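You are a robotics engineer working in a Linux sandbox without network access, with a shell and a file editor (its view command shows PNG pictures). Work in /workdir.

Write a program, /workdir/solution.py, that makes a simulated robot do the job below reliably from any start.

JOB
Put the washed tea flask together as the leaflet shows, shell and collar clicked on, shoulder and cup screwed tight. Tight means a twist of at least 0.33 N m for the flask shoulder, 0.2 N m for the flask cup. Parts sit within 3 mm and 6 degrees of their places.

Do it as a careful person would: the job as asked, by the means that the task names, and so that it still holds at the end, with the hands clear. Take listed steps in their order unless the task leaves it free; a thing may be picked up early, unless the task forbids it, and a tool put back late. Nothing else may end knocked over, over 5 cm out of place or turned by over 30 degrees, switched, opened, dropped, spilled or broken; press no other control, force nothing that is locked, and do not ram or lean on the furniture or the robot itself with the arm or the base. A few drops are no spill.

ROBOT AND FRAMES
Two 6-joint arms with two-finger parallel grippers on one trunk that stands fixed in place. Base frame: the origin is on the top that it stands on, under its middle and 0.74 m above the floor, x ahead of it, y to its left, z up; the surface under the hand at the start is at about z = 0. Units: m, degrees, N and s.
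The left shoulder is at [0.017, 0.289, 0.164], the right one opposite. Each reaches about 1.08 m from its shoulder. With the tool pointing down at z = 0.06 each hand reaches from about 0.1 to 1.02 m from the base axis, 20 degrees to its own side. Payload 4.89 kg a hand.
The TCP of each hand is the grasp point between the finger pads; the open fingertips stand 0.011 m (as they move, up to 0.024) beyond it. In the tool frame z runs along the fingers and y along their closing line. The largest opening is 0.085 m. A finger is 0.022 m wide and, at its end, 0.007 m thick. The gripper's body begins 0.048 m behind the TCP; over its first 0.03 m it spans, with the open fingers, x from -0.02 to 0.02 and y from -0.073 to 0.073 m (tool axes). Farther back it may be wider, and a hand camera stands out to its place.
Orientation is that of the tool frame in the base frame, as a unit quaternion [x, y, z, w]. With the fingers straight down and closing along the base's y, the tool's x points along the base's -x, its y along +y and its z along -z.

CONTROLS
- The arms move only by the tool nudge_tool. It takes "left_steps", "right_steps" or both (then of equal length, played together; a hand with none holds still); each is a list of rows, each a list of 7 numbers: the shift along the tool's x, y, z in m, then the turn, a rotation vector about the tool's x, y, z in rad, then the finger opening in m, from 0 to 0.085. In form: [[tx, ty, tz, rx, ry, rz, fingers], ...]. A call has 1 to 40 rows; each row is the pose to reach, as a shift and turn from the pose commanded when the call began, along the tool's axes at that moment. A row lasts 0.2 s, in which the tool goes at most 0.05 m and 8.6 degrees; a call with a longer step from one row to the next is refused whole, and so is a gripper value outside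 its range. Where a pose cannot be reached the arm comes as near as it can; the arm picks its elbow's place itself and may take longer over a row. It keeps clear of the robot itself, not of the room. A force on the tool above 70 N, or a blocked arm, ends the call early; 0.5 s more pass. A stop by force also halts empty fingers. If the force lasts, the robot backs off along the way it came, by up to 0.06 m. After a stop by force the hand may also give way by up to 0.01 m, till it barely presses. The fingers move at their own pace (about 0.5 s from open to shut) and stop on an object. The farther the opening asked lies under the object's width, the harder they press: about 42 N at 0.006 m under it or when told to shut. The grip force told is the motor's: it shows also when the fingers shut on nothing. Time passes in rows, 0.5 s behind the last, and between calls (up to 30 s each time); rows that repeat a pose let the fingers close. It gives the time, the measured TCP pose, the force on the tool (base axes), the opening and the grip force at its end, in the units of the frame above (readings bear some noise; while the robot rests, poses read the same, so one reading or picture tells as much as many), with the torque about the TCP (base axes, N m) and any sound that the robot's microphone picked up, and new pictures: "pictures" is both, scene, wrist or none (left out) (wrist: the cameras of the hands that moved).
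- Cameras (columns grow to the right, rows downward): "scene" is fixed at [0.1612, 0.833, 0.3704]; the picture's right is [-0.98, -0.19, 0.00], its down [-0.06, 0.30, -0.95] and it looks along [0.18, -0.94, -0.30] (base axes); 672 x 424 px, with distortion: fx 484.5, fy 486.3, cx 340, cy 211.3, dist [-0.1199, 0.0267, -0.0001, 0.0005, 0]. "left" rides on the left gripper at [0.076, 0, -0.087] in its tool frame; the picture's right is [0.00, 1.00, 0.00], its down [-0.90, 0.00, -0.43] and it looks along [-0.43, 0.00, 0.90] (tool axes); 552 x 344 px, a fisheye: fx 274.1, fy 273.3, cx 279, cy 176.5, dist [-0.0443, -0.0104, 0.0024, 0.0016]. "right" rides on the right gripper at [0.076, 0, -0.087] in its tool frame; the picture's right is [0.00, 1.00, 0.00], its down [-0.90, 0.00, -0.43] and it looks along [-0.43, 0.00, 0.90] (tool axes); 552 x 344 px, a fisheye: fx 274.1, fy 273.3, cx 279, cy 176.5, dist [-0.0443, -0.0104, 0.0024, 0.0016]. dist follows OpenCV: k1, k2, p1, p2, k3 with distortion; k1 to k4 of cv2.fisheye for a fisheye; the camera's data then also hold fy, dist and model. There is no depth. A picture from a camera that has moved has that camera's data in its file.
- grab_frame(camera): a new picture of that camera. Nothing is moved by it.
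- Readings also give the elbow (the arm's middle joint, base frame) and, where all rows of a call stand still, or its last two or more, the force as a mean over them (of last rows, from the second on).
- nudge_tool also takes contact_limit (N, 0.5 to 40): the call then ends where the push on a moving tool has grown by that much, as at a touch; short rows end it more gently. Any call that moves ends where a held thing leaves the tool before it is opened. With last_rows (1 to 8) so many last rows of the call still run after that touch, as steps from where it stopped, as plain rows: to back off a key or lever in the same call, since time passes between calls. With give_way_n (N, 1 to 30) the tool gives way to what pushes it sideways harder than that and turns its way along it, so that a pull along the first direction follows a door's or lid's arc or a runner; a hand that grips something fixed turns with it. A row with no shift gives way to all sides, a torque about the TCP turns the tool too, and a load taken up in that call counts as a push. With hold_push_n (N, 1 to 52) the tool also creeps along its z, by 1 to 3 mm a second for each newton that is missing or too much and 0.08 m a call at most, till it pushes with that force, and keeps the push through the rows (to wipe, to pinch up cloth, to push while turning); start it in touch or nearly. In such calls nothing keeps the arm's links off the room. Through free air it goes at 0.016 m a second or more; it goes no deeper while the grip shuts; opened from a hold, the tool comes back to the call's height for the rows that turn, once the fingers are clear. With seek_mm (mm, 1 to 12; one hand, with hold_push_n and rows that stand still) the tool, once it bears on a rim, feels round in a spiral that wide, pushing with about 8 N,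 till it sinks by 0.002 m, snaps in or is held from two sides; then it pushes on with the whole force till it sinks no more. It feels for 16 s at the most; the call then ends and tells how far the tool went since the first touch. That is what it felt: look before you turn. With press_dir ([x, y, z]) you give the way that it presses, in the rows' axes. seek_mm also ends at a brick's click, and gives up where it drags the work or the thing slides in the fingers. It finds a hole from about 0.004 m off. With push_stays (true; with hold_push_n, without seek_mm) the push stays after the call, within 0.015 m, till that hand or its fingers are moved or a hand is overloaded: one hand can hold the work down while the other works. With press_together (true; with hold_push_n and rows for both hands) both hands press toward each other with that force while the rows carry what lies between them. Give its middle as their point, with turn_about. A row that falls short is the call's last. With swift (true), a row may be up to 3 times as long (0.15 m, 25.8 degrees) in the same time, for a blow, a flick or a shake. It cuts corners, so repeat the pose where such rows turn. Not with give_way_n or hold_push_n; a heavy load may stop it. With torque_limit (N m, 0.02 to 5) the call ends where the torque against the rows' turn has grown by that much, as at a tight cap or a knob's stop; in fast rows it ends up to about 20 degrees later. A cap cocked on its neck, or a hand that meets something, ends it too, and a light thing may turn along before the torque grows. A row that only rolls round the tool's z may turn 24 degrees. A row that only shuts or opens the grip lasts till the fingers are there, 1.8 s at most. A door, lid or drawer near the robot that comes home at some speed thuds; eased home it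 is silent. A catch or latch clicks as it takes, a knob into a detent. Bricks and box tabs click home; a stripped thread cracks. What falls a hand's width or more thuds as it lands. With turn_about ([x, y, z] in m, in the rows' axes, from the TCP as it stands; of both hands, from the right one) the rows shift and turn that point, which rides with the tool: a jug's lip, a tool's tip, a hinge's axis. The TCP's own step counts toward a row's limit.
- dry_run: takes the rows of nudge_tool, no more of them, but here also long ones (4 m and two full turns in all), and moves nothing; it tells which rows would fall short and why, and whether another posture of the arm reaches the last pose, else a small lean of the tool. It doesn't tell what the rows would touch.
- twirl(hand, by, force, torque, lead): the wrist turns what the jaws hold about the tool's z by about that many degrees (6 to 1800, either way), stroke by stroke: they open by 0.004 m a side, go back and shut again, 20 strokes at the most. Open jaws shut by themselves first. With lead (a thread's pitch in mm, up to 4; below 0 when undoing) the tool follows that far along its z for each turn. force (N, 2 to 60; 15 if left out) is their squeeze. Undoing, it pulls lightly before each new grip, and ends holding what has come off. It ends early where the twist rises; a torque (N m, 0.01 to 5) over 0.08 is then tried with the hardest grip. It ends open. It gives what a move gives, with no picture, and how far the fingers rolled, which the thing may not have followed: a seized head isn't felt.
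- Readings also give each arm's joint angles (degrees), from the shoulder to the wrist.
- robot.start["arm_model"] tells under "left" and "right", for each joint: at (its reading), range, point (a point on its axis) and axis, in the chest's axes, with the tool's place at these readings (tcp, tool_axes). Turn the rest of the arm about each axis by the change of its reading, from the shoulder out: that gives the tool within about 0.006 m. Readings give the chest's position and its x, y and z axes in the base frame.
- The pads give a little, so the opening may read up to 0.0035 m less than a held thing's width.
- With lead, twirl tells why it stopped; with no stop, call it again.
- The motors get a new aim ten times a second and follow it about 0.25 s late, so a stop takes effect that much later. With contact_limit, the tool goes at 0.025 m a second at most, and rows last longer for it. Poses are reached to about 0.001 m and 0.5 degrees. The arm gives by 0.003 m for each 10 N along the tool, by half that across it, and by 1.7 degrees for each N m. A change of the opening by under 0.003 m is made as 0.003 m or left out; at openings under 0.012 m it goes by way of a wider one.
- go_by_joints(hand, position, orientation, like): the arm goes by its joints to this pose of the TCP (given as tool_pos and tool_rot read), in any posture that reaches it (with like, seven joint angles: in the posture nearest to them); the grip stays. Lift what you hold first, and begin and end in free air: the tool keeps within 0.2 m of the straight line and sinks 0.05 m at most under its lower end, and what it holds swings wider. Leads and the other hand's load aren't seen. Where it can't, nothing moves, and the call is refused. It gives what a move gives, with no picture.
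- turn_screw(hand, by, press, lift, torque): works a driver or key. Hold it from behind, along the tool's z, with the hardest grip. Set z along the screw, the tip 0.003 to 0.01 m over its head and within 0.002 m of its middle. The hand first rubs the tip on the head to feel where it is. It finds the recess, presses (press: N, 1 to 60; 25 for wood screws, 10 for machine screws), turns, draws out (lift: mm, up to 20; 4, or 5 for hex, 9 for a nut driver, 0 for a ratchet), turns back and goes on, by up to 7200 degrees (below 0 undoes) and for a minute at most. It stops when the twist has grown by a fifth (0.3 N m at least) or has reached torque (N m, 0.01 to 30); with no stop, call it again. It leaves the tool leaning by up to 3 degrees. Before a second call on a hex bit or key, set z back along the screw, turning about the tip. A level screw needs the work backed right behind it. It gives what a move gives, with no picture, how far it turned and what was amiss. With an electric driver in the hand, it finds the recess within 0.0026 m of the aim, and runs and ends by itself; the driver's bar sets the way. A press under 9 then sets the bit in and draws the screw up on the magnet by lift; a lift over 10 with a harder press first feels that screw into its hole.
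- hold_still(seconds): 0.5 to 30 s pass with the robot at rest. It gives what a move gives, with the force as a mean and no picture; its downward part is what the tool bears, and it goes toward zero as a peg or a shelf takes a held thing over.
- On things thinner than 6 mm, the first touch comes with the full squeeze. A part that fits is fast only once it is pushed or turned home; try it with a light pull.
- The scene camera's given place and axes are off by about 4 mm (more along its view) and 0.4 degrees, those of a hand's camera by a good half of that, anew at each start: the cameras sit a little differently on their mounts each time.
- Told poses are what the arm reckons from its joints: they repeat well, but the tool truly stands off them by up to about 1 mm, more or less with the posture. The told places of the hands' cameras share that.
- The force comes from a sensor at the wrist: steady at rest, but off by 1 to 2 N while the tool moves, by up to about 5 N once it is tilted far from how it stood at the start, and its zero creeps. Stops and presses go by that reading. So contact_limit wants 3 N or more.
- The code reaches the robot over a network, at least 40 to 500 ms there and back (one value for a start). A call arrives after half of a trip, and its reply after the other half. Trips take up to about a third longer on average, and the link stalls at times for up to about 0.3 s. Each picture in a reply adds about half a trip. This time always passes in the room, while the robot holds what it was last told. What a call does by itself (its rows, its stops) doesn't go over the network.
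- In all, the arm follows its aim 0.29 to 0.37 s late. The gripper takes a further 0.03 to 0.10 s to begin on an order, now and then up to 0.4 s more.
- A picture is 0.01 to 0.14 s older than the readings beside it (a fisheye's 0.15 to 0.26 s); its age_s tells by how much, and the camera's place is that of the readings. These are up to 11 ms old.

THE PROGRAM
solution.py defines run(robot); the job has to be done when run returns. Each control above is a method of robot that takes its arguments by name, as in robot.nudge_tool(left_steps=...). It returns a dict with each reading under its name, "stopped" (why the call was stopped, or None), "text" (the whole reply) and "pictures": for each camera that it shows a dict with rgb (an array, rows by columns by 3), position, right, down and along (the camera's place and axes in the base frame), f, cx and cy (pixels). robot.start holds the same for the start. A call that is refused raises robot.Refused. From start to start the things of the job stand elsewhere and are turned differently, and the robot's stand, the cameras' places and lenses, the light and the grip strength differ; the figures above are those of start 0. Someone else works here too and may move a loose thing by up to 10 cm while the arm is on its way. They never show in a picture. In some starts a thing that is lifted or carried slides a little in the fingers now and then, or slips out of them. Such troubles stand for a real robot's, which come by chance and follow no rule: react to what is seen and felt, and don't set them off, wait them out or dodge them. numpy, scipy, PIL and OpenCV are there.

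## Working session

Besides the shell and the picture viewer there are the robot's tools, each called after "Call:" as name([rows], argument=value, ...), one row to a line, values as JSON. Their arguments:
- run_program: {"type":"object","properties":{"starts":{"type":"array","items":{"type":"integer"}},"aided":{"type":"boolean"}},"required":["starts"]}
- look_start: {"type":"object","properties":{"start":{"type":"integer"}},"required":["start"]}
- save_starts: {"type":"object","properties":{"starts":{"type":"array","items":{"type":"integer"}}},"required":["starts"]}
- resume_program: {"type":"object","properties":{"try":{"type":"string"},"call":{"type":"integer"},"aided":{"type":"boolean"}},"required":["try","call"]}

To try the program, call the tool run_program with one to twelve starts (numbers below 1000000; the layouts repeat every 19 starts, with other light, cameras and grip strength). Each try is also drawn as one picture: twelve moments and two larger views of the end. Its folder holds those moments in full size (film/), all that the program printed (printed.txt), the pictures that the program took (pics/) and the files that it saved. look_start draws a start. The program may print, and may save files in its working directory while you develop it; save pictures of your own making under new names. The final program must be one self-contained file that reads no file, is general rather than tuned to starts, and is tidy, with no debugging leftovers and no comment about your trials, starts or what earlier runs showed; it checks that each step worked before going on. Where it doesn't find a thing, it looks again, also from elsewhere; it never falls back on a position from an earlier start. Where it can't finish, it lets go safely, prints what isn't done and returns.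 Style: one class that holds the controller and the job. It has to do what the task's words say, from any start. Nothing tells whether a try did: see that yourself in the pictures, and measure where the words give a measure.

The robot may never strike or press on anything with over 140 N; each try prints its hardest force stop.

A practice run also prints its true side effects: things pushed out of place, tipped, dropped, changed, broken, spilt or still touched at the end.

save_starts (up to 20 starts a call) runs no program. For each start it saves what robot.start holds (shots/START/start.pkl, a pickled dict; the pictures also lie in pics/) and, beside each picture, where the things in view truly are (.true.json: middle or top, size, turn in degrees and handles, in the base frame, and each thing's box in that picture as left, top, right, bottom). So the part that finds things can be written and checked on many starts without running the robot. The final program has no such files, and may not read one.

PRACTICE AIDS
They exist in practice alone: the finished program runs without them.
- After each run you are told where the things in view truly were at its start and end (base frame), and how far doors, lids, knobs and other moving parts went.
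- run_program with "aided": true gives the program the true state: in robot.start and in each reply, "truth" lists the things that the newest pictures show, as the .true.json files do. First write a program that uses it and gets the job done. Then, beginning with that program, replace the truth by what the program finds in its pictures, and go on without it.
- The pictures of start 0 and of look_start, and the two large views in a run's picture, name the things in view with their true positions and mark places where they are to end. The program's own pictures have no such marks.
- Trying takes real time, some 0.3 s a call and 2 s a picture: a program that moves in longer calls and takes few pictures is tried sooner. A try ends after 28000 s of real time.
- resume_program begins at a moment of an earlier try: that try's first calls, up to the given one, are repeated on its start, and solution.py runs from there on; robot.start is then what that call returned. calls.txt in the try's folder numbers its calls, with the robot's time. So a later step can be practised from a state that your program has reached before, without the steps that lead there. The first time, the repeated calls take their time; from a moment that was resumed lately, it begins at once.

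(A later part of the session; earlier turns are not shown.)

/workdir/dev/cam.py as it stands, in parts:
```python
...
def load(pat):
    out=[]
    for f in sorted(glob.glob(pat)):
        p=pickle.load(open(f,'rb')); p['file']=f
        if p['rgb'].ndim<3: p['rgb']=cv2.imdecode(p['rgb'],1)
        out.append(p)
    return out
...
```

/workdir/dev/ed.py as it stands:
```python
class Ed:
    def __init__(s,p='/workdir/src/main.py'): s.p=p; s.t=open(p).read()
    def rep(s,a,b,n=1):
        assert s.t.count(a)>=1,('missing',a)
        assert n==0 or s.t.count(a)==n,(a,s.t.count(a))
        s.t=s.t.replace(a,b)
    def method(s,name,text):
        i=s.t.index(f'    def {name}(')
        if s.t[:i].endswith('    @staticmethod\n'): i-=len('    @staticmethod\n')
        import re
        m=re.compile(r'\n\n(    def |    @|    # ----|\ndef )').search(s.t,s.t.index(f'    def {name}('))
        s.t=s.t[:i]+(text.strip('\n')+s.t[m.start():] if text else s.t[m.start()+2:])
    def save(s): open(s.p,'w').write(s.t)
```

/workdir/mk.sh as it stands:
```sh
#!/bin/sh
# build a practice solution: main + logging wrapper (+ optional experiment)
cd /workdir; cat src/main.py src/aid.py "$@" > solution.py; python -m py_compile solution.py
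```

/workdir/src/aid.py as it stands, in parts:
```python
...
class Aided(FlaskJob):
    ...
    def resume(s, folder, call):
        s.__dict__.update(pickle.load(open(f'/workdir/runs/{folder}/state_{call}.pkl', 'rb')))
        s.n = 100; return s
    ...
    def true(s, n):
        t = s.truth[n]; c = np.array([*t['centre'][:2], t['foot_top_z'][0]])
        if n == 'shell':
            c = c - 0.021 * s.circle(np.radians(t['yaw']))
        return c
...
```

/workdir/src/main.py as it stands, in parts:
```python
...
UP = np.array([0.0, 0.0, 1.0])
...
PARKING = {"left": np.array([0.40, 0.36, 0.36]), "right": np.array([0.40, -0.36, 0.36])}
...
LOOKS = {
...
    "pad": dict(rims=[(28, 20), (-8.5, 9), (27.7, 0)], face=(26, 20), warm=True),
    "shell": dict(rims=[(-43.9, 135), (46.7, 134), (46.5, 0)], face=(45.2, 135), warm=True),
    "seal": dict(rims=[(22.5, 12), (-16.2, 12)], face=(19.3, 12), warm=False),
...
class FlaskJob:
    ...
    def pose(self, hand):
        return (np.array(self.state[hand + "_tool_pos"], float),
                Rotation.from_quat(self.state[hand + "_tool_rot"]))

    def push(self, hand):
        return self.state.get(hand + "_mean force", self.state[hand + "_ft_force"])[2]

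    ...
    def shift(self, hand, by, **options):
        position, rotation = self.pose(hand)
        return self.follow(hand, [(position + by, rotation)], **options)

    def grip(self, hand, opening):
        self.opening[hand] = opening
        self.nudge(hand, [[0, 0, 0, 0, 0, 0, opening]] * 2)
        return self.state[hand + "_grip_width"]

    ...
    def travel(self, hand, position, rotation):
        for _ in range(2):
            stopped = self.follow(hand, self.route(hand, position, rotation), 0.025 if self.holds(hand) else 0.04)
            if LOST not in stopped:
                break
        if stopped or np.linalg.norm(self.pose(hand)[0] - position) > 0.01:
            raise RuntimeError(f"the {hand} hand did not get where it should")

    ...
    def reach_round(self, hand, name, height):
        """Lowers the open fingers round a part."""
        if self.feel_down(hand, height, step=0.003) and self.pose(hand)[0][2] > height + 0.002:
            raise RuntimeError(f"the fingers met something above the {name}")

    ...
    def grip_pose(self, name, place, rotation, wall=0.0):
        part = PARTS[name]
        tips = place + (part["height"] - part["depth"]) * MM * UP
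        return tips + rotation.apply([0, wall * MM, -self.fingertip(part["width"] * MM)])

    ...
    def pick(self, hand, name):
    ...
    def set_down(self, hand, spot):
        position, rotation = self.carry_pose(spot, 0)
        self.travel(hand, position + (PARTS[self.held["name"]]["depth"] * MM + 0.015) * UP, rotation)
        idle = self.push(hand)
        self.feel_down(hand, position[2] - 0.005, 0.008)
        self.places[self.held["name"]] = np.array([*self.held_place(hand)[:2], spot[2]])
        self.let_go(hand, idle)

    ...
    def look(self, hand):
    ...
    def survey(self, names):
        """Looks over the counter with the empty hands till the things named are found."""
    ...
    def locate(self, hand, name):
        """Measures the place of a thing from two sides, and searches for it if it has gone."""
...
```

```bash
cd /workdir; cat > dev/x4.py <<'E'

# pick the seal and set it down again, many times
class Again(Aided):
    def run(s):
        for hand in PARKING:
            s.shift(hand, max(0.36 - s.pose(hand)[0][2], 0.001) * UP)
        s.survey(list(LOOKS))
        name, hand = 'seal', 'left'; s.locate(hand, name); home = s.places[name].copy(); out = []
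        for i in range(14):
            try:
                s.pick(hand, name); s.shift(hand, 0.03 * UP)
                s.set_down(hand, home); s.look(hand)
                t = s.true(name); out.append(str(np.round((t - s.places[name]) * 1e3).astype(int)))
                if t[2] > 0.01: break
                s.places[name] = t
            except RuntimeError as e:
                out.append(str(e)); break
        print(' '.join(out))
    def note(s, text, loud=False): pass
def run(robot):
    Again(robot).run()
E
./mk.sh dev/x4.py
```

```text
(no output)
```

Call:
run_program(starts=[14,3,22], aided=true)

```text
start 14: the program ran to its end; ended at 286 s after 202 calls; force stops 0; side effects: teaflask seal is still touched; picture: runs/051_start14/film.png
truly, at the start (base frame, m): flask foot middle [0.345, 0.063, 0.01], turned -64.0 degrees; liner pad middle [0.296, 0.223, 0.014], turned 47.0 degrees; flask liner middle [0.481, 0.196, 0.097], turned 163.0 degrees; neck seal middle [0.386, 0.331, 0.01], turned 66.0 degrees; tea strainer middle [0.439, 0.416, 0.035], turned -172.0 degrees; flask cork middle [0.302, 0.453, 0.02], turned -85.0 degrees; flask shell middle [0.406, -0.138, 0.072], turned 110.0 degrees; flask shoulder middle [0.27, -0.115, 0.039], turned -95.0 degrees; pouring collar middle [0.246, -0.228, 0.012], turned -95.0 degrees; flask cup middle [0.436, -0.293, 0.039], turned -95.0 degrees; tea flask leaflet middle [0.684, 0.068, 0.133], turned -91.0 degrees; grey draining tray middle [0.348, -0.207, 0.006], turned -95.0 degrees; grey draining tray middle [0.4, 0.315, 0.007], turned -90.0 degrees
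truly, at the end (base frame, m): flask foot middle [0.345, 0.063, 0.01], turned -64.0 degrees; liner pad middle [0.296, 0.223, 0.014], turned 47.0 degrees; flask liner middle [0.481, 0.196, 0.097], turned 163.0 degrees; neck seal middle [0.398, 0.335, 0.023], turned 103.0 degrees; tea strainer middle [0.439, 0.416, 0.035], turned -172.0 degrees; flask cork middle [0.302, 0.453, 0.02], turned -85.0 degrees; flask shell middle [0.406, -0.138, 0.072], turned 110.0 degrees; flask shoulder middle [0.27, -0.115, 0.039], turned -95.0 degrees; pouring collar middle [0.246, -0.228, 0.012], turned -95.0 degrees; flask cup middle [0.436, -0.293, 0.039], turned -95.0 degrees; grey draining tray middle [0.4, 0.315, 0.007], turned -90.0 degrees; grey draining tray middle [0.348, -0.207, 0.006], turned -95.0 degrees; purple towel middle [0.345, 0.738, 0.015], its own corners [[0.396, 0.699, 0.001], [0.368, 0.791, 0.001], [0.264, 0.829, 0.002], [0.306, 0.582, 0.012]], 44% lying open; tea flask leaflet middle [0.684, 0.068, 0.133], turned -91.0 degrees
[0 0 0] [-1  0  0] [0 0 0] [0 0 0] [0 0 0] [-1  1  0] [-1  0  0] the seal has slid to the fingertips

start 3: the program ran to its end; ended at 175 s after 122 calls; force stops 0; side effects: none; picture: runs/051_start3/film.png
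truly, at the start (base frame, m): flask foot middle [0.251, -0.074, 0.01], turned -86.0 degrees; liner pad middle [0.192, 0.072, 0.014], turned 10.0 degrees; flask liner middle [0.315, 0.13, 0.097], turned 48.0 degrees; neck seal middle [0.19, 0.288, 0.01], turned 132.0 degrees; tea strainer middle [0.264, 0.29, 0.035], turned 53.0 degrees; flask cork middle [0.191, 0.216, 0.02], turned -164.0 degrees; flask shell middle [0.394, -0.225, 0.072], turned -158.0 degrees; flask shoulder middle [0.215, -0.24, 0.039], turned -90.0 degrees; pouring collar middle [0.2, -0.355, 0.012], turned -90.0 degrees; flask cup middle [0.324, -0.431, 0.039], turned 175.0 degrees; tea flask leaflet middle [0.594, -0.058, 0.133], turned -91.0 degrees; grey draining tray middle [0.3, 0.165, 0.007], turned -90.0 degrees; grey draining tray middle [0.3, -0.325, 0.006], turned -90.0 degrees
truly, at the end (base frame, m): flask foot middle [0.251, -0.074, 0.01], turned -86.0 degrees; liner pad middle [0.192, 0.072, 0.014], turned 10.0 degrees; flask liner middle [0.315, 0.13, 0.097], turned 48.0 degrees; neck seal middle [0.187, 0.294, 0.01], turned 141.0 degrees; tea strainer middle [0.264, 0.29, 0.035], turned 53.0 degrees; flask cork middle [0.191, 0.216, 0.02], turned -164.0 degrees; flask shell middle [0.394, -0.225, 0.072], turned -158.0 degrees; flask shoulder middle [0.215, -0.24, 0.039], turned -90.0 degrees; pouring collar middle [0.2, -0.355, 0.012], turned -90.0 degrees; flask cup middle [0.324, -0.431, 0.039], turned 175.0 degrees; grey draining tray middle [0.3, 0.165, 0.007], turned -90.0 degrees; purple towel middle [0.245, 0.588, 0.015], its own corners [[0.296, 0.549, 0.001], [0.267, 0.641, 0.001], [0.163, 0.679, 0.002], [0.206, 0.433, 0.012]], 44% lying open; grey draining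 tray middle [0.3, -0.325, 0.006], turned -90.0 degrees
[-1 -2  0] [0 0 0] the seal slipped out of the fingers

start 22: the program ran to its end; ended at 517 s after 414 calls; force stops 0; side effects: none; picture: runs/051_start22/film.png
truly, at the start (base frame, m): flask foot middle [0.251, -0.074, 0.01], turned -86.0 degrees; liner pad middle [0.192, 0.072, 0.014], turned 10.0 degrees; flask liner middle [0.315, 0.13, 0.097], turned 48.0 degrees; neck seal middle [0.19, 0.288, 0.01], turned 132.0 degrees; tea strainer middle [0.264, 0.29, 0.035], turned 53.0 degrees; flask cork middle [0.191, 0.216, 0.02], turned -164.0 degrees; flask shell middle [0.394, -0.225, 0.072], turned -158.0 degrees; flask shoulder middle [0.215, -0.24, 0.039], turned -90.0 degrees; pouring collar middle [0.2, -0.355, 0.012], turned -90.0 degrees; flask cup middle [0.324, -0.431, 0.039], turned 175.0 degrees; tea flask leaflet middle [0.594, -0.058, 0.133], turned -91.0 degrees; grey draining tray middle [0.3, 0.165, 0.007], turned -90.0 degrees; grey draining tray middle [0.3, -0.325, 0.006], turned -90.0 degrees
truly, at the end (base frame, m): flask foot middle [0.251, -0.074, 0.01], turned -86.0 degrees; liner pad middle [0.192, 0.072, 0.014], turned 10.0 degrees; flask liner middle [0.315, 0.13, 0.097], turned 48.0 degrees; neck seal middle [0.191, 0.288, 0.01], turned -177.0 degrees; tea strainer middle [0.264, 0.29, 0.035], turned 53.0 degrees; flask cork middle [0.269, 0.193, 0.02], turned -149.0 degrees; flask shell middle [0.394, -0.225, 0.072], turned -158.0 degrees; flask shoulder middle [0.215, -0.24, 0.039], turned -90.0 degrees; pouring collar middle [0.2, -0.355, 0.012], turned -90.0 degrees; flask cup middle [0.324, -0.431, 0.039], turned 175.0 degrees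; grey draining tray middle [0.3, 0.165, 0.007], turned -90.0 degrees; purple towel middle [0.245, 0.588, 0.015], its own corners [[0.296, 0.549, 0.001], [0.267, 0.641, 0.001], [0.163, 0.679, 0.002], [0.206, 0.433, 0.012]], 44% lying open; grey draining tray middle [0.3, -0.325, 0.006], turned -90.0 degrees
[ 0 -3  0] [0 2 0] [-1  1  0] [-1 -1  0] [0 0 0] [1 0 0] [-1  0  0] [-1  0  0] [0 1 0] [ 2 -1  0] [-1  0  0] [ 0 -3  0] [1 0 0] [0 0 0]
```

```bash
cd /workdir; grep -h -E "(shell|collar) pressed" runs/*/log.txt | awk '{print $2, $NF}' | sort | uniq -c; grep -E "(shell|collar) pressed.*False" runs/*/log.txt | cut -c1-140; grep -h -o "\['heard[^]]*\]" runs/0[34]*/log.txt | sort | uniq -c | sort -rn | head; for f in runs/049*/log.txt; do awk '/=====/{st=$3} /heard/{printf "%s:%s ", st, $4$5$6}' $f; echo; done | head -4
```

```text
     39 collar True
     43 shell True
     60 ['heard: snap']
      2 ['heard: thud']
      1 ['heard: snap, pop']
shell:snap']Noneat collar:snap']Noneat 
shell:snap']Noneat collar:snap']Noneat 
shell:snap']Noneat collar:snap']Noneat 
shell:snap']Noneat collar:snap']Noneat 
```

```bash
cd /workdir; grep -B6 -A6 "snap, pop" runs/*/log.txt | cut -c1-200 | head -30; python - <<'E'
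import sys; sys.path.insert(0,'dev')
from ed import Ed
e=Ed()
e.rep('''            raise RuntimeError(f"the {name} is not on its seat")
''','''            raise RuntimeError(f"the {name} is not on its seat")
        if part.get("clicks") and not self.clicked:
            raise RuntimeError(f"the {name} did not click")
''')
e.save()
E
sed -n 1,85p src/main.py
```

```text
runs/046_start134/log.txt-[680.9] shot 64 line_up_collar
runs/046_start134/log.txt-[680.9] offset foot [ 0.3 -0.2  0. ] support 0.41
runs/046_start134/log.txt-[684.5] shot 65 line_up_collar
runs/046_start134/log.txt-[684.5] slide collar [0. 0.] merit 0.85 from 0.85
runs/046_start134/log.txt-[684.5] held collar true-believed [-0.2  0.6 -0.3] tilt 1 w 0.0511 gf 39.5
runs/046_start134/log.txt-[691.5] collar stops -0.9 mm over its rest, off [ 0.3 -0.6]
runs/046_start134/log.txt:[707.0]    right ['heard: snap, pop'] None at [0.2897, -0.0813, 0.229] w 0.0471 gf 7.9
runs/046_start134/log.txt-[707.0] collar pressed with 25.2 N, -1.9 mm over its seat, clicked True
runs/046_start134/log.txt-[708.7]    right [] stopped in row 2 (right hand): the held thing left the tool; the comma at [0.2893, -0.0816, 0.2304] w 0.0456 gf 0.1
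runs/046_start134/log.txt-[710.3] ===== strainer call 417
runs/046_start134/log.txt-[719.3] shot 66 locate_foot
runs/046_start134/log.txt-[727.2] shot 67 locate_foot
runs/046_start134/log.txt-[727.2] located foot support [0.61] by [ 0.3  1.2 -0. ]
"""Puts the tea flask together: pad, shell, liner, seal, shoulder, collar, strainer, cork and cup on the foot."""
import cv2
import numpy as np
from scipy.spatial.transform import Rotation

MM = 0.001
UP = np.array([0.0, 0.0, 1.0])
ARM_AXES = {"left": np.array([0.06, 0.42]), "right": np.array([0.06, -0.42])}
PARKING = {"left": np.array([0.40, 0.36, 0.36]), "right": np.array([0.40, -0.36, 0.36])}
SURVEY = ((0.45, 0.36, 0), (0.45, 0.18, 0), (0.45, 0.0, 0), (0.30, 0.02, -90), (0.28, 0.18, 0), (0.30, 0.34, 90))
FINGERS_DOWN = Rotation.from_euler("y", 180, degrees=True)
CAMERA = np.array([0.076, 0.0, -0.087])
MOUNT_DOUBT = np.diag([0.0025, 0.0025, 0.003, 0.005, 0.005, 0.005]) ** 2
MAX_SWING = 145.0
STIFFNESS = 2300.0
TRAY = 0.004
TWIST_AIM = 1.5
TWIST_ENOUGH = 1.25
LOST = "left the tool"
LEVEL = (0.004, 0.004, 0.0)

# The parts in the leaflet's order, lengths in mm. Heights of a part's underside on the flask: where it
# first meets the flask (entry), where it comes to lie (rest) and where it belongs (seat). It is gripped
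# over a width, depth below its top, and by its wall at that radius if one is given. press is the finger
# opening and the force (N) that send it home. A screwed part is tight at a twist (N m), and a push (N)
# keeps the flask from turning along with it.
PARTS = {
    "foot": dict(radius=54, height=19, seat=0),
    "pad": dict(radius=28, height=20, seat=10, entry=20, rest=16,
                wall=24.4, width=6.5, depth=7, press=(46, 4)),
    "shell": dict(radius=46.5, height=135, seat=10, entry=20, rest=10,
                  wall=44.7, width=4, depth=22, press=(85, 30), clicks=True),
    "liner": dict(radius=37, height=185, seat=19, entry=145, rest=19,
                  width=32, depth=20, press=(22, 4)),
    "seal": dict(radius=22.5, height=12, seat=177, entry=204, rest=197,
                 wall=17.2, width=9, depth=5, press=(36, 12)),
    "shoulder": dict(radius=51, height=69, seat=135, entry=204, rest=143,
                     width=54, depth=22, press=(30, 4), tight=0.33, push=28),
    "collar": dict(radius=26, height=16, seat=193, entry=204, rest=195,
                   width=52, depth=8, press=(46, 30), clicks=True),
    "strainer": dict(radius=16, height=62, seat=162, entry=209, rest=162,
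                     width=31.5, depth=10, press=(22, 6)),
    "cork": dict(radius=16.5, height=31, seat=207, entry=224, rest=207,
                 width=32.5, depth=9, press=(16, 10)),
    "cup": dict(radius=30.5, height=69, seat=178, entry=238, rest=184,
                width=60.5, depth=47, press=(20, 4), tight=0.2, push=22),
}

# How the loose parts look from above: circular edges as (radius, height), inner edges with a negative
# radius, and a circle on a face whose colour is warm or neutral. They are searched for in this order.
LOOKS = {
    "shoulder": dict(rims=[(-16.7, 69), (51.3, 16), (20.4, 69), (26.8, 58)], face=(42, 28), warm=False),
    "pad": dict(rims=[(28, 20), (-8.5, 9), (27.7, 0)], face=(26, 20), warm=True),
    "shell": dict(rims=[(-43.9, 135), (46.7, 134), (46.5, 0)], face=(45.2, 135), warm=True),
    "seal": dict(rims=[(22.5, 12), (-16.2, 12)], face=(19.3, 12), warm=False),
    "foot": dict(rims=[(53.9, 7.7), (-40.1, 15), (53.3, 0)], face=(47, 8), warm=False),
    "cup": dict(rims=[(27.8, 66.5), (26.1, 69), (30.1, 0)], face=(15, 69), warm=True),
    "cork": dict(rims=[(16.4, 31)], face=(9, 31), warm=True),
    "collar": dict(rims=[(-23.5, 15.5), (26, 16), (24.8, 0), (-21.4, 1.3)], face=(24.5, 14), warm=False),
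    "liner": dict(rims=[(-12.7, 185), (15.7, 185), (36.4, 135), (22, 158)], face=(29, 146), warm=False),
    "strainer": dict(rims=[(15.8, 62), (-13.1, 62)], face=(14.5, 62), warm=False),
}

# How the flask looks, by the last part put on.
STAGES = {
    "foot": LOOKS["foot"],
    "pad": LOOKS["foot"],
    "shell": dict(rims=[(-43.9, 145), (46.7, 144), (-28, 30)], face=(45.2, 145), warm=True),
    "liner": dict(rims=[(-12.7, 204), (15.7, 204), (36.4, 154), (22, 177)], face=(29, 165), warm=False),
    "seal": dict(rims=[(-43.9, 145), (46.7, 144)], face=(45.2, 145), warm=True),
    "shoulder": dict(rims=[(51.3, 151), (-16.7, 204), (26.8, 193)], face=(42, 163), warm=False),
    "collar": dict(rims=[(51.3, 151), (25.9, 209), (-16.7, 204)], face=(42, 163), warm=False),
    "strainer": dict(rims=[(51.3, 151), (25.9, 209), (-13.1, 224), (15.8, 224)], face=(42, 163), warm=False),
    "cork": dict(rims=[(51.3, 151), (25.9, 209), (16.4, 238)], face=(9, 238), warm=True),
    "cup": dict(rims=[(51.3, 151), (27.8, 244.5), (26.1, 247)], face=(15, 247), warm=True),
}


class FlaskJob:
    def __init__(self, robot):
        self.robot = robot
        self.state = robot.start
        self.opening = {hand: 0.085 for hand in PARKING}
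        self.mounts = {hand: np.zeros(6) for hand in PARKING}
        self.doubts = {hand: MOUNT_DOUBT for hand in PARKING}
```

```bash
cd /workdir; python - <<'E'
import pickle,glob
for d in ('046_start134','046_start133'):
  print(d)
  for f in sorted(glob.glob(f'runs/{d}/shot_*.pkl')):
    p=pickle.load(open(f,'rb'))
    if 'collar' not in p['built']: continue
    T={t['name'].split()[-1]:t for t in p['truth']}
    if 'collar' in T and 'shoulder' in T:
        c,s=T['collar'],T['shoulder']; print('  ',f.split('shot_')[1][:-4],c['centre'],c['foot_top_z'],c['tilt'],c['yaw'],'sh',s['centre'],s['yaw'],(c['yaw']-s['yaw'])%360)
print(c)
E
grep -h -A1 -E "heard: snap" runs/04[69]*/log.txt | grep -E "right|collar" | cut -c1-130 | grep -B1 collar | grep -v "^--" | paste - - | awk '{print $5,$6,$7,$8,$9,$10,$11,$12,$13,$14,$20,$22}' | head -24
```

```text
046_start134
   066_locate_foot [0.29, -0.081, 0.201] [0.193, 0.209] 0 -102.0 sh [0.29, -0.081, 0.17] -79.0 337.0
   067_locate_foot [0.29, -0.081, 0.201] [0.193, 0.209] 0 -102.0 sh [0.29, -0.081, 0.17] -79.0 337.0
   068_locate_strainer [0.29, -0.081, 0.201] [0.193, 0.209] 0 -102.0 sh [0.29, -0.081, 0.17] -79.0 337.0
   069_locate_strainer [0.29, -0.081, 0.201] [0.193, 0.209] 0 -102.0 sh [0.29, -0.081, 0.17] -79.0 337.0
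   070_pick_strainer [0.29, -0.081, 0.201] [0.193, 0.209] 0 -102.0 sh [0.29, -0.081, 0.17] -79.0 337.0
   071_see_grip_strainer [0.29, -0.081, 0.201] [0.193, 0.209] 0 -102.0 sh [0.29, -0.081, 0.17] -79.0 337.0
   072_line_up_strainer [0.29, -0.081, 0.201] [0.193, 0.209] 0 -102.0 sh [0.29, -0.081, 0.17] -79.0 337.0
   073_line_up_strainer [0.29, -0.081, 0.201] [0.193, 0.209] 0 -102.0 sh [0.29, -0.081, 0.17] -79.0 337.0
   074_locate_foot [0.29, -0.081, 0.201] [0.193, 0.209] 0 -102.0 sh [0.29, -0.081, 0.17] -79.0 337.0
   075_locate_foot [0.29, -0.081, 0.201] [0.193, 0.209] 0 -102.0 sh [0.29, -0.081, 0.17] -79.0 337.0
   076_locate_cork [0.29, -0.081, 0.201] [0.193, 0.209] 0 -102.0 sh [0.29, -0.081, 0.17] -79.0 337.0
   077_locate_cork [0.29, -0.081, 0.201] [0.193, 0.209] 0 -102.0 sh [0.29, -0.081, 0.17] -79.0 337.0
   078_pick_cork [0.29, -0.081, 0.201] [0.193, 0.209] 0 -102.0 sh [0.29, -0.081, 0.17] -79.0 337.0
   079_see_grip_cork [0.29, -0.081, 0.201] [0.193, 0.209] 0 -102.0 sh [0.29, -0.081, 0.17] -79.0 337.0
   080_line_up_cork [0.29, -0.081, 0.201] [0.193, 0.209] 0 -102.0 sh [0.29, -0.081, 0.17] -79.0 337.0
   081_line_up_cork [0.29, -0.081, 0.201] [0.193, 0.209] 0 -102.0 sh [0.29, -0.081, 0.17] -79.0 337.0
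   082_locate_foot [0.29, -0.081, 0.201] [0.193, 0.209] 0 -102.0 sh [0.29, -0.081, 0.17] -79.0 337.0
   083_locate_foot [0.29, -0.081, 0.201] [0.193, 0.209] 0 -102.0 sh [0.29, -0.081, 0.17] -79.0 337.0
   084_locate_cup [0.29, -0.081, 0.201] [0.193, 0.209] 0 -102.0 sh [0.29, -0.081, 0.17] -79.0 337.0
   085_locate_cup [0.29, -0.081, 0.201] [0.193, 0.209] 0 -102.0 sh [0.29, -0.081, 0.17] -79.0 337.0
   086_pick_cup [0.29, -0.081, 0.201] [0.193, 0.209] 0 -102.0 sh [0.29, -0.081, 0.17] -79.0 337.0
   087_see_grip_cup [0.29, -0.081, 0.201] [0.193, 0.209] 0 -102.0 sh [0.29, -0.081, 0.17] -79.0 337.0
   088_line_up_cup [0.29, -0.081, 0.201] [0.193, 0.209] 0 -102.0 sh [0.29, -0.081, 0.17] -79.0 337.0
   089_line_up_cup [0.29, -0.081, 0.201] [0.193, 0.209] 0 -102.0 sh [0.29, -0.081, 0.17] -79.0 337.0
   090_locate_cup [0.29, -0.08, 0.201] [0.193, 0.209] 0 -102.0 sh [0.29, -0.08, 0.17] -79.0 337.0
   091_locate_cup [0.29, -0.08, 0.201] [0.193, 0.209] 0 -102.0 sh [0.29, -0.08, 0.17] -79.0 337.0
046_start133
   063_locate_foot [0.288, -0.057, 0.202] [0.194, 0.21] 0 -101.0 sh [0.288, -0.057, 0.17] -89.0 348.0
   064_locate_foot [0.288, -0.057, 0.202] [0.194, 0.21] 0 -101.0 sh [0.288, -0.057, 0.17] -89.0 348.0
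   065_locate_strainer [0.288, -0.057, 0.202] [0.194, 0.21] 0 -101.0 sh [0.288, -0.057, 0.17] -89.0 348.0
   066_locate_strainer [0.288, -0.057, 0.202] [0.194, 0.21] 0 -101.0 sh [0.288, -0.057, 0.17] -89.0 348.0
   067_pick_strainer [0.288, -0.057, 0.202] [0.194, 0.21] 0 -101.0 sh [0.288, -0.057, 0.17] -89.0 348.0
   068_see_grip_strainer [0.288, -0.057, 0.202] [0.194, 0.21] 0 -101.0 sh [0.288, -0.057, 0.17] -89.0 348.0
   069_line_up_strainer [0.288, -0.057, 0.202] [0.194, 0.21] 0 -101.0 sh [0.288, -0.057, 0.17] -89.0 348.0
   070_line_up_strainer [0.288, -0.057, 0.202] [0.194, 0.21] 0 -101.0 sh [0.288, -0.057, 0.17] -89.0 348.0
   071_locate_foot [0.288, -0.057, 0.202] [0.194, 0.21] 0 -101.0 sh [0.288, -0.057, 0.17] -89.0 348.0
   072_locate_foot [0.288, -0.057, 0.202] [0.194, 0.21] 0 -101.0 sh [0.288, -0.057, 0.17] -89.0 348.0
   073_locate_cork [0.288, -0.057, 0.202] [0.194, 0.21] 0 -101.0 sh [0.288, -0.057, 0.17] -89.0 348.0
   074_locate_cork [0.288, -0.057, 0.202] [0.194, 0.21] 0 -101.0 sh [0.288, -0.057, 0.17] -89.0 348.0
   075_pick_cork [0.288, -0.057, 0.202] [0.194, 0.21] 0 -101.0 sh [0.288, -0.057, 0.17] -89.0 348.0
   076_see_grip_cork [0.288, -0.057, 0.202] [0.194, 0.21] 0 -101.0 sh [0.288, -0.057, 0.17] -89.0 348.0
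   077_line_up_cork [0.288, -0.057, 0.202] [0.194, 0.21] 0 -101.0 sh [0.288, -0.057, 0.17] -89.0 348.0
   078_line_up_cork [0.288, -0.057, 0.202] [0.194, 0.21] 0 -101.0 sh [0.288, -0.057, 0.17] -89.0 348.0
   079_locate_foot [0.288, -0.057, 0.202] [0.194, 0.21] 0 -101.0 sh [0.288, -0.057, 0.17] -89.0 348.0
   080_locate_foot [0.288, -0.057, 0.202] [0.194, 0.21] 0 -101.0 sh [0.288, -0.057, 0.17] -89.0 348.0
   081_locate_cup [0.288, -0.057, 0.202] [0.194, 0.21] 0 -101.0 sh [0.288, -0.057, 0.17] -89.0 348.0
   082_locate_cup [0.288, -0.057, 0.202] [0.194, 0.21] 0 -101.0 sh [0.288, -0.057, 0.17] -89.0 348.0
   083_pick_cup [0.288, -0.057, 0.202] [0.194, 0.21] 0 -101.0 sh [0.288, -0.057, 0.17] -89.0 348.0
   084_see_grip_cup [0.288, -0.057, 0.202] [0.194, 0.21] 0 -101.0 sh [0.288, -0.057, 0.17] -89.0 348.0
   085_line_up_cup [0.288, -0.057, 0.202] [0.194, 0.21] 0 -101.0 sh [0.288, -0.057, 0.17] -89.0 348.0
   086_line_up_cup [0.288, -0.057, 0.202] [0.194, 0.21] 0 -101.0 sh [0.288, -0.057, 0.17] -89.0 348.0
   087_locate_cup [0.288, -0.058, 0.202] [0.194, 0.21] 0 -101.0 sh [0.288, -0.058, 0.17] -88.0 347.0
   088_locate_cup [0.288, -0.058, 0.202] [0.194, 0.21] 0 -101.0 sh [0.288, -0.058, 0.17] -88.0 347.0
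{'name': 'pouring collar', 'centre': [0.288, -0.058, 0.202], 'size': [0.052, 0.052, 0.016], 'yaw': -101.0, 'tilt': 0, 'foot_top_z': [0.194, 0.21]}
None at [0.3597, -0.0733, 0.2303] w 0.048 gf 9.2 [797.3] -0.6 over
None at [0.3468, 0.0638, 0.2296] w 0.0481 gf 9.0 [689.1] -1.3 over
None at [0.3884, -0.0919, 0.2304] w 0.0481 gf 7.5 [673.8] -0.5 over
None at [0.345, -0.0783, 0.2303] w 0.048 gf 7.2 [672.4] -0.6 over
None at [0.2875, -0.0562, 0.23] w 0.0483 gf 8.0 [796.2] -0.9 over
pop'] None at [0.2897, -0.0813, 0.229] w 0.0471 gf 7.9 N, mm
None at [0.3505, 0.0665, 0.2298] w 0.0481 gf 7.5 [655.8] -1.1 over
None at [0.2502, -0.0722, 0.2298] w 0.0484 gf 9.1 [821.3] -1.1 over
None at [0.3567, 0.0237, 0.2298] w 0.0496 gf 8.7 [706.2] -1.1 over
None at [0.3715, 0.0035, 0.2293] w 0.0497 gf 9.9 [653.0] -1.6 over
None at [0.3446, -0.0818, 0.2296] w 0.048 gf 8.2 [792.1] -1.3 over
None at [0.344, -0.0792, 0.2305] w 0.0479 gf 8.4 [722.0] -0.4 over
None at [0.2876, -0.0569, 0.2296] w 0.0483 gf 8.4 [643.8] -1.3 over
None at [0.2906, -0.081, 0.2298] w 0.0476 gf 8.3 [697.1] -1.1 over
None at [0.3516, 0.0687, 0.2295] w 0.0484 gf 8.4 [637.7] -1.4 over
None at [0.2534, -0.0746, 0.2302] w 0.048 gf 9.0 [717.5] -0.7 over
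None at [0.3577, 0.0233, 0.2301] w 0.0487 gf 8.7 [827.6] -0.8 over
None at [0.3722, 0.0063, 0.2302] w 0.0476 gf 8.5 [769.4] -0.7 over
None at [0.3398, 0.0564, 0.2301] w 0.0484 gf 8.6 [645.6] -0.8 over
None at [0.3572, -0.0199, 0.2298] w 0.0476 gf 8.6 [780.9] -1.1 over
None at [0.3393, -0.0839, 0.2301] w 0.0479 gf 7.6 [826.5] -0.8 over
None at [0.3026, 0.0311, 0.2305] w 0.0461 gf 7.5 [648.6] -0.4 over
```

```bash
cd /workdir; cat > dev/x5.py <<'E'

# pull on the collar and see what comes up
def run(robot):
    s = Aided(robot).resume('046_start134', 417); s.state = robot.start; s.note = lambda *a: None
    h = 'right'
    def tell(tag):
        s.look(h); t = s.truth
        print(tag, 'z', s.state[h+'_tool_pos'][2], 'w', s.state[h+'_grip_width'], 'F', s.push(h), *[(n, t[n]['foot_top_z'][0]) for n in ('foot', 'shell', 'shoulder', 'collar')])
    rot = s.pose(h)[1]
    pos = s.grip_pose('collar', s.places['foot'] + 0.193 * UP, rot)
    s.grip(h, 0.07); s.travel(h, pos + 0.02 * UP, rot); s.reach_round(h, 'collar', pos[2]); tell('open')
    s.grip(h, 0.0); tell('shut')
    for i in range(5):
        s.shift(h, 0.002 * UP); print([l for l in s.state['text'].splitlines() if 'heard' in l]); tell('up')
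    s.shift(h, -0.01 * UP, step=0.002); s.grip(h, 0.07); tell('down')
E
./mk.sh dev/x5.py; sed -n 410,418p runs/046_start134/calls.txt
```

```text
410 697.4 s nudge_tool
411 698.5 s nudge_tool
412 699.7 s nudge_tool
413 700.9 s nudge_tool
414 703.5 s nudge_tool
415 707.0 s nudge_tool
416 708.7 s nudge_tool
417 710.3 s nudge_tool
418 714.1 s nudge_tool
```

Call:
resume_program(try="046_start134", call=417, aided=true)

```text
start 134: the program ran to its end; ended at 738 s after 27 calls; force stops 0; side effects: none; picture: runs/052_start134/film.png
truly, at the start (base frame, m): flask foot middle [0.288, -0.08, 0.01], turned 175.0 degrees; liner pad middle [0.25, 0.067, 0.014], turned -88.0 degrees; flask liner middle [0.365, 0.051, 0.097], turned 125.0 degrees; neck seal middle [0.418, 0.287, 0.01], turned 88.0 degrees; tea strainer middle [0.311, 0.169, 0.035], turned 60.0 degrees; flask cork middle [0.311, 0.23, 0.02], turned 79.0 degrees; flask shell middle [0.398, -0.286, 0.072], turned -33.0 degrees; flask shoulder middle [0.236, -0.264, 0.039], turned -87.0 degrees; pouring collar middle [0.227, -0.38, 0.012], turned -87.0 degrees; flask cup middle [0.334, -0.434, 0.039], turned -67.0 degrees; tea flask leaflet middle [0.63, -0.151, 0.133], turned -90.0 degrees; grey draining tray middle [0.337, 0.17, 0.007], turned -88.0 degrees; grey draining tray middle [0.325, -0.345, 0.006], turned -87.0 degrees
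truly, at the end (base frame, m): flask foot middle [0.29, -0.081, 0.01], turned 170.0 degrees; liner pad middle [0.29, -0.08, 0.02], turned -96.0 degrees; flask liner middle [0.29, -0.08, 0.112], turned 127.0 degrees; neck seal middle [0.29, -0.08, 0.183], turned 87.0 degrees; tea strainer middle [0.311, 0.169, 0.035], turned 60.0 degrees; flask cork middle [0.311, 0.23, 0.02], turned 79.0 degrees; flask shell middle [0.269, -0.078, 0.079], turned 173.0 degrees; flask shoulder middle [0.29, -0.081, 0.171], turned -79.0 degrees; pouring collar middle [0.29, -0.081, 0.203], turned -102.0 degrees; flask cup middle [0.334, -0.434, 0.039], turned -67.0 degrees; grey draining tray middle [0.337, 0.17, 0.007], turned -88.0 degrees; grey draining tray middle [0.325, -0.345, 0.006], turned -87.0 degrees; tea flask leaflet middle [0.63, -0.151, 0.133], turned -90.0 degrees; purple towel middle [0.295, 0.588, 0.015], its own corners [[0.346, 0.549, 0.001], [0.318, 0.641, 0.001], [0.214, 0.679, 0.002], [0.256, 0.432, 0.012]], 44% lying open
open z 0.2222 w 0.0709 F 0.21 ('foot', 0.0) ('shell', 0.01) ('shoulder', 0.135) ('collar', 0.193)
shut z 0.2226 w 0.0511 F 2.69 ('foot', 0.0) ('shell', 0.01) ('shoulder', 0.135) ('collar', 0.193)
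[]
up z 0.2232 w 0.0511 F -1.72 ('foot', 0.0) ('shell', 0.01) ('shoulder', 0.135) ('collar', 0.194)
[]
up z 0.2252 w 0.0511 F -2.12 ('foot', 0.0) ('shell', 0.012) ('shoulder', 0.137) ('collar', 0.196)
[]
up z 0.2274 w 0.0511 F -2.35 ('foot', 0.0) ('shell', 0.015) ('shoulder', 0.14) ('collar', 0.198)
[]
up z 0.229 w 0.0511 F -2.34 ('foot', 0.0) ('shell', 0.016) ('shoulder', 0.141) ('collar', 0.2)
[]
up z 0.2316 w 0.0511 F -2.55 ('foot', 0.0) ('shell', 0.019) ('shoulder', 0.144) ('collar', 0.202)
down z 0.2242 w 0.0709 F -0.02 ('foot', 0.0) ('shell', 0.011) ('shoulder', 0.136) ('collar', 0.195)
```

```bash
cd /workdir; ls; ls runs 2>/dev/null | tail -20; cat mk.sh fin.sh; cat dev/x5.py; wc -l src/*.py
```

```text
__pycache__
dev
fin.sh
mk.sh
pics
runs
shots
solution.py
src
start0
view
049_start151
049_start152
049_start153
049_start154
049_start155
049_start156
049_start157
049_start158
049_start159
049_start160
049_start161
050_start12
050_start14
050_start2
050_start5
050_start8
051_start14
051_start22
051_start3
052_start134
#!/bin/sh
# build a practice solution: main + logging wrapper (+ optional experiment)
cd /workdir; cat src/main.py src/aid.py "$@" > solution.py; python -m py_compile solution.py
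#!/bin/sh
# build the final solution: main without the log lines
cd /workdir; grep -v '^ *self\.note(' src/main.py > solution.py; python -m py_compile solution.py; grep -c note solution.py; wc -l solution.py

# pull on the collar and see what comes up
def run(robot):
    s = Aided(robot).resume('046_start134', 417); s.state = robot.start; s.note = lambda *a: None
    h = 'right'
    def tell(tag):
        s.look(h); t = s.truth
        print(tag, 'z', s.state[h+'_tool_pos'][2], 'w', s.state[h+'_grip_width'], 'F', s.push(h), *[(n, t[n]['foot_top_z'][0]) for n in ('foot', 'shell', 'shoulder', 'collar')])
    rot = s.pose(h)[1]
    pos = s.grip_pose('collar', s.places['foot'] + 0.193 * UP, rot)
    s.grip(h, 0.07); s.travel(h, pos + 0.02 * UP, rot); s.reach_round(h, 'collar', pos[2]); tell('open')
    s.grip(h, 0.0); tell('shut')
    for i in range(5):
        s.shift(h, 0.002 * UP); print([l for l in s.state['text'].splitlines() if 'heard' in l]); tell('up')
    s.shift(h, -0.01 * UP, step=0.002); s.grip(h, 0.07); tell('down')
    93 src/aid.py
    84 src/aid1.py
   993 src/final_v4.py
  1009 src/main.py
   814 src/main_v1.py
   957 src/main_v2.py
   984 src/main_v3.py
  1004 src/main_v4.py
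   489 src/mech1.py
   205 src/vis1.py
  6632 total
```

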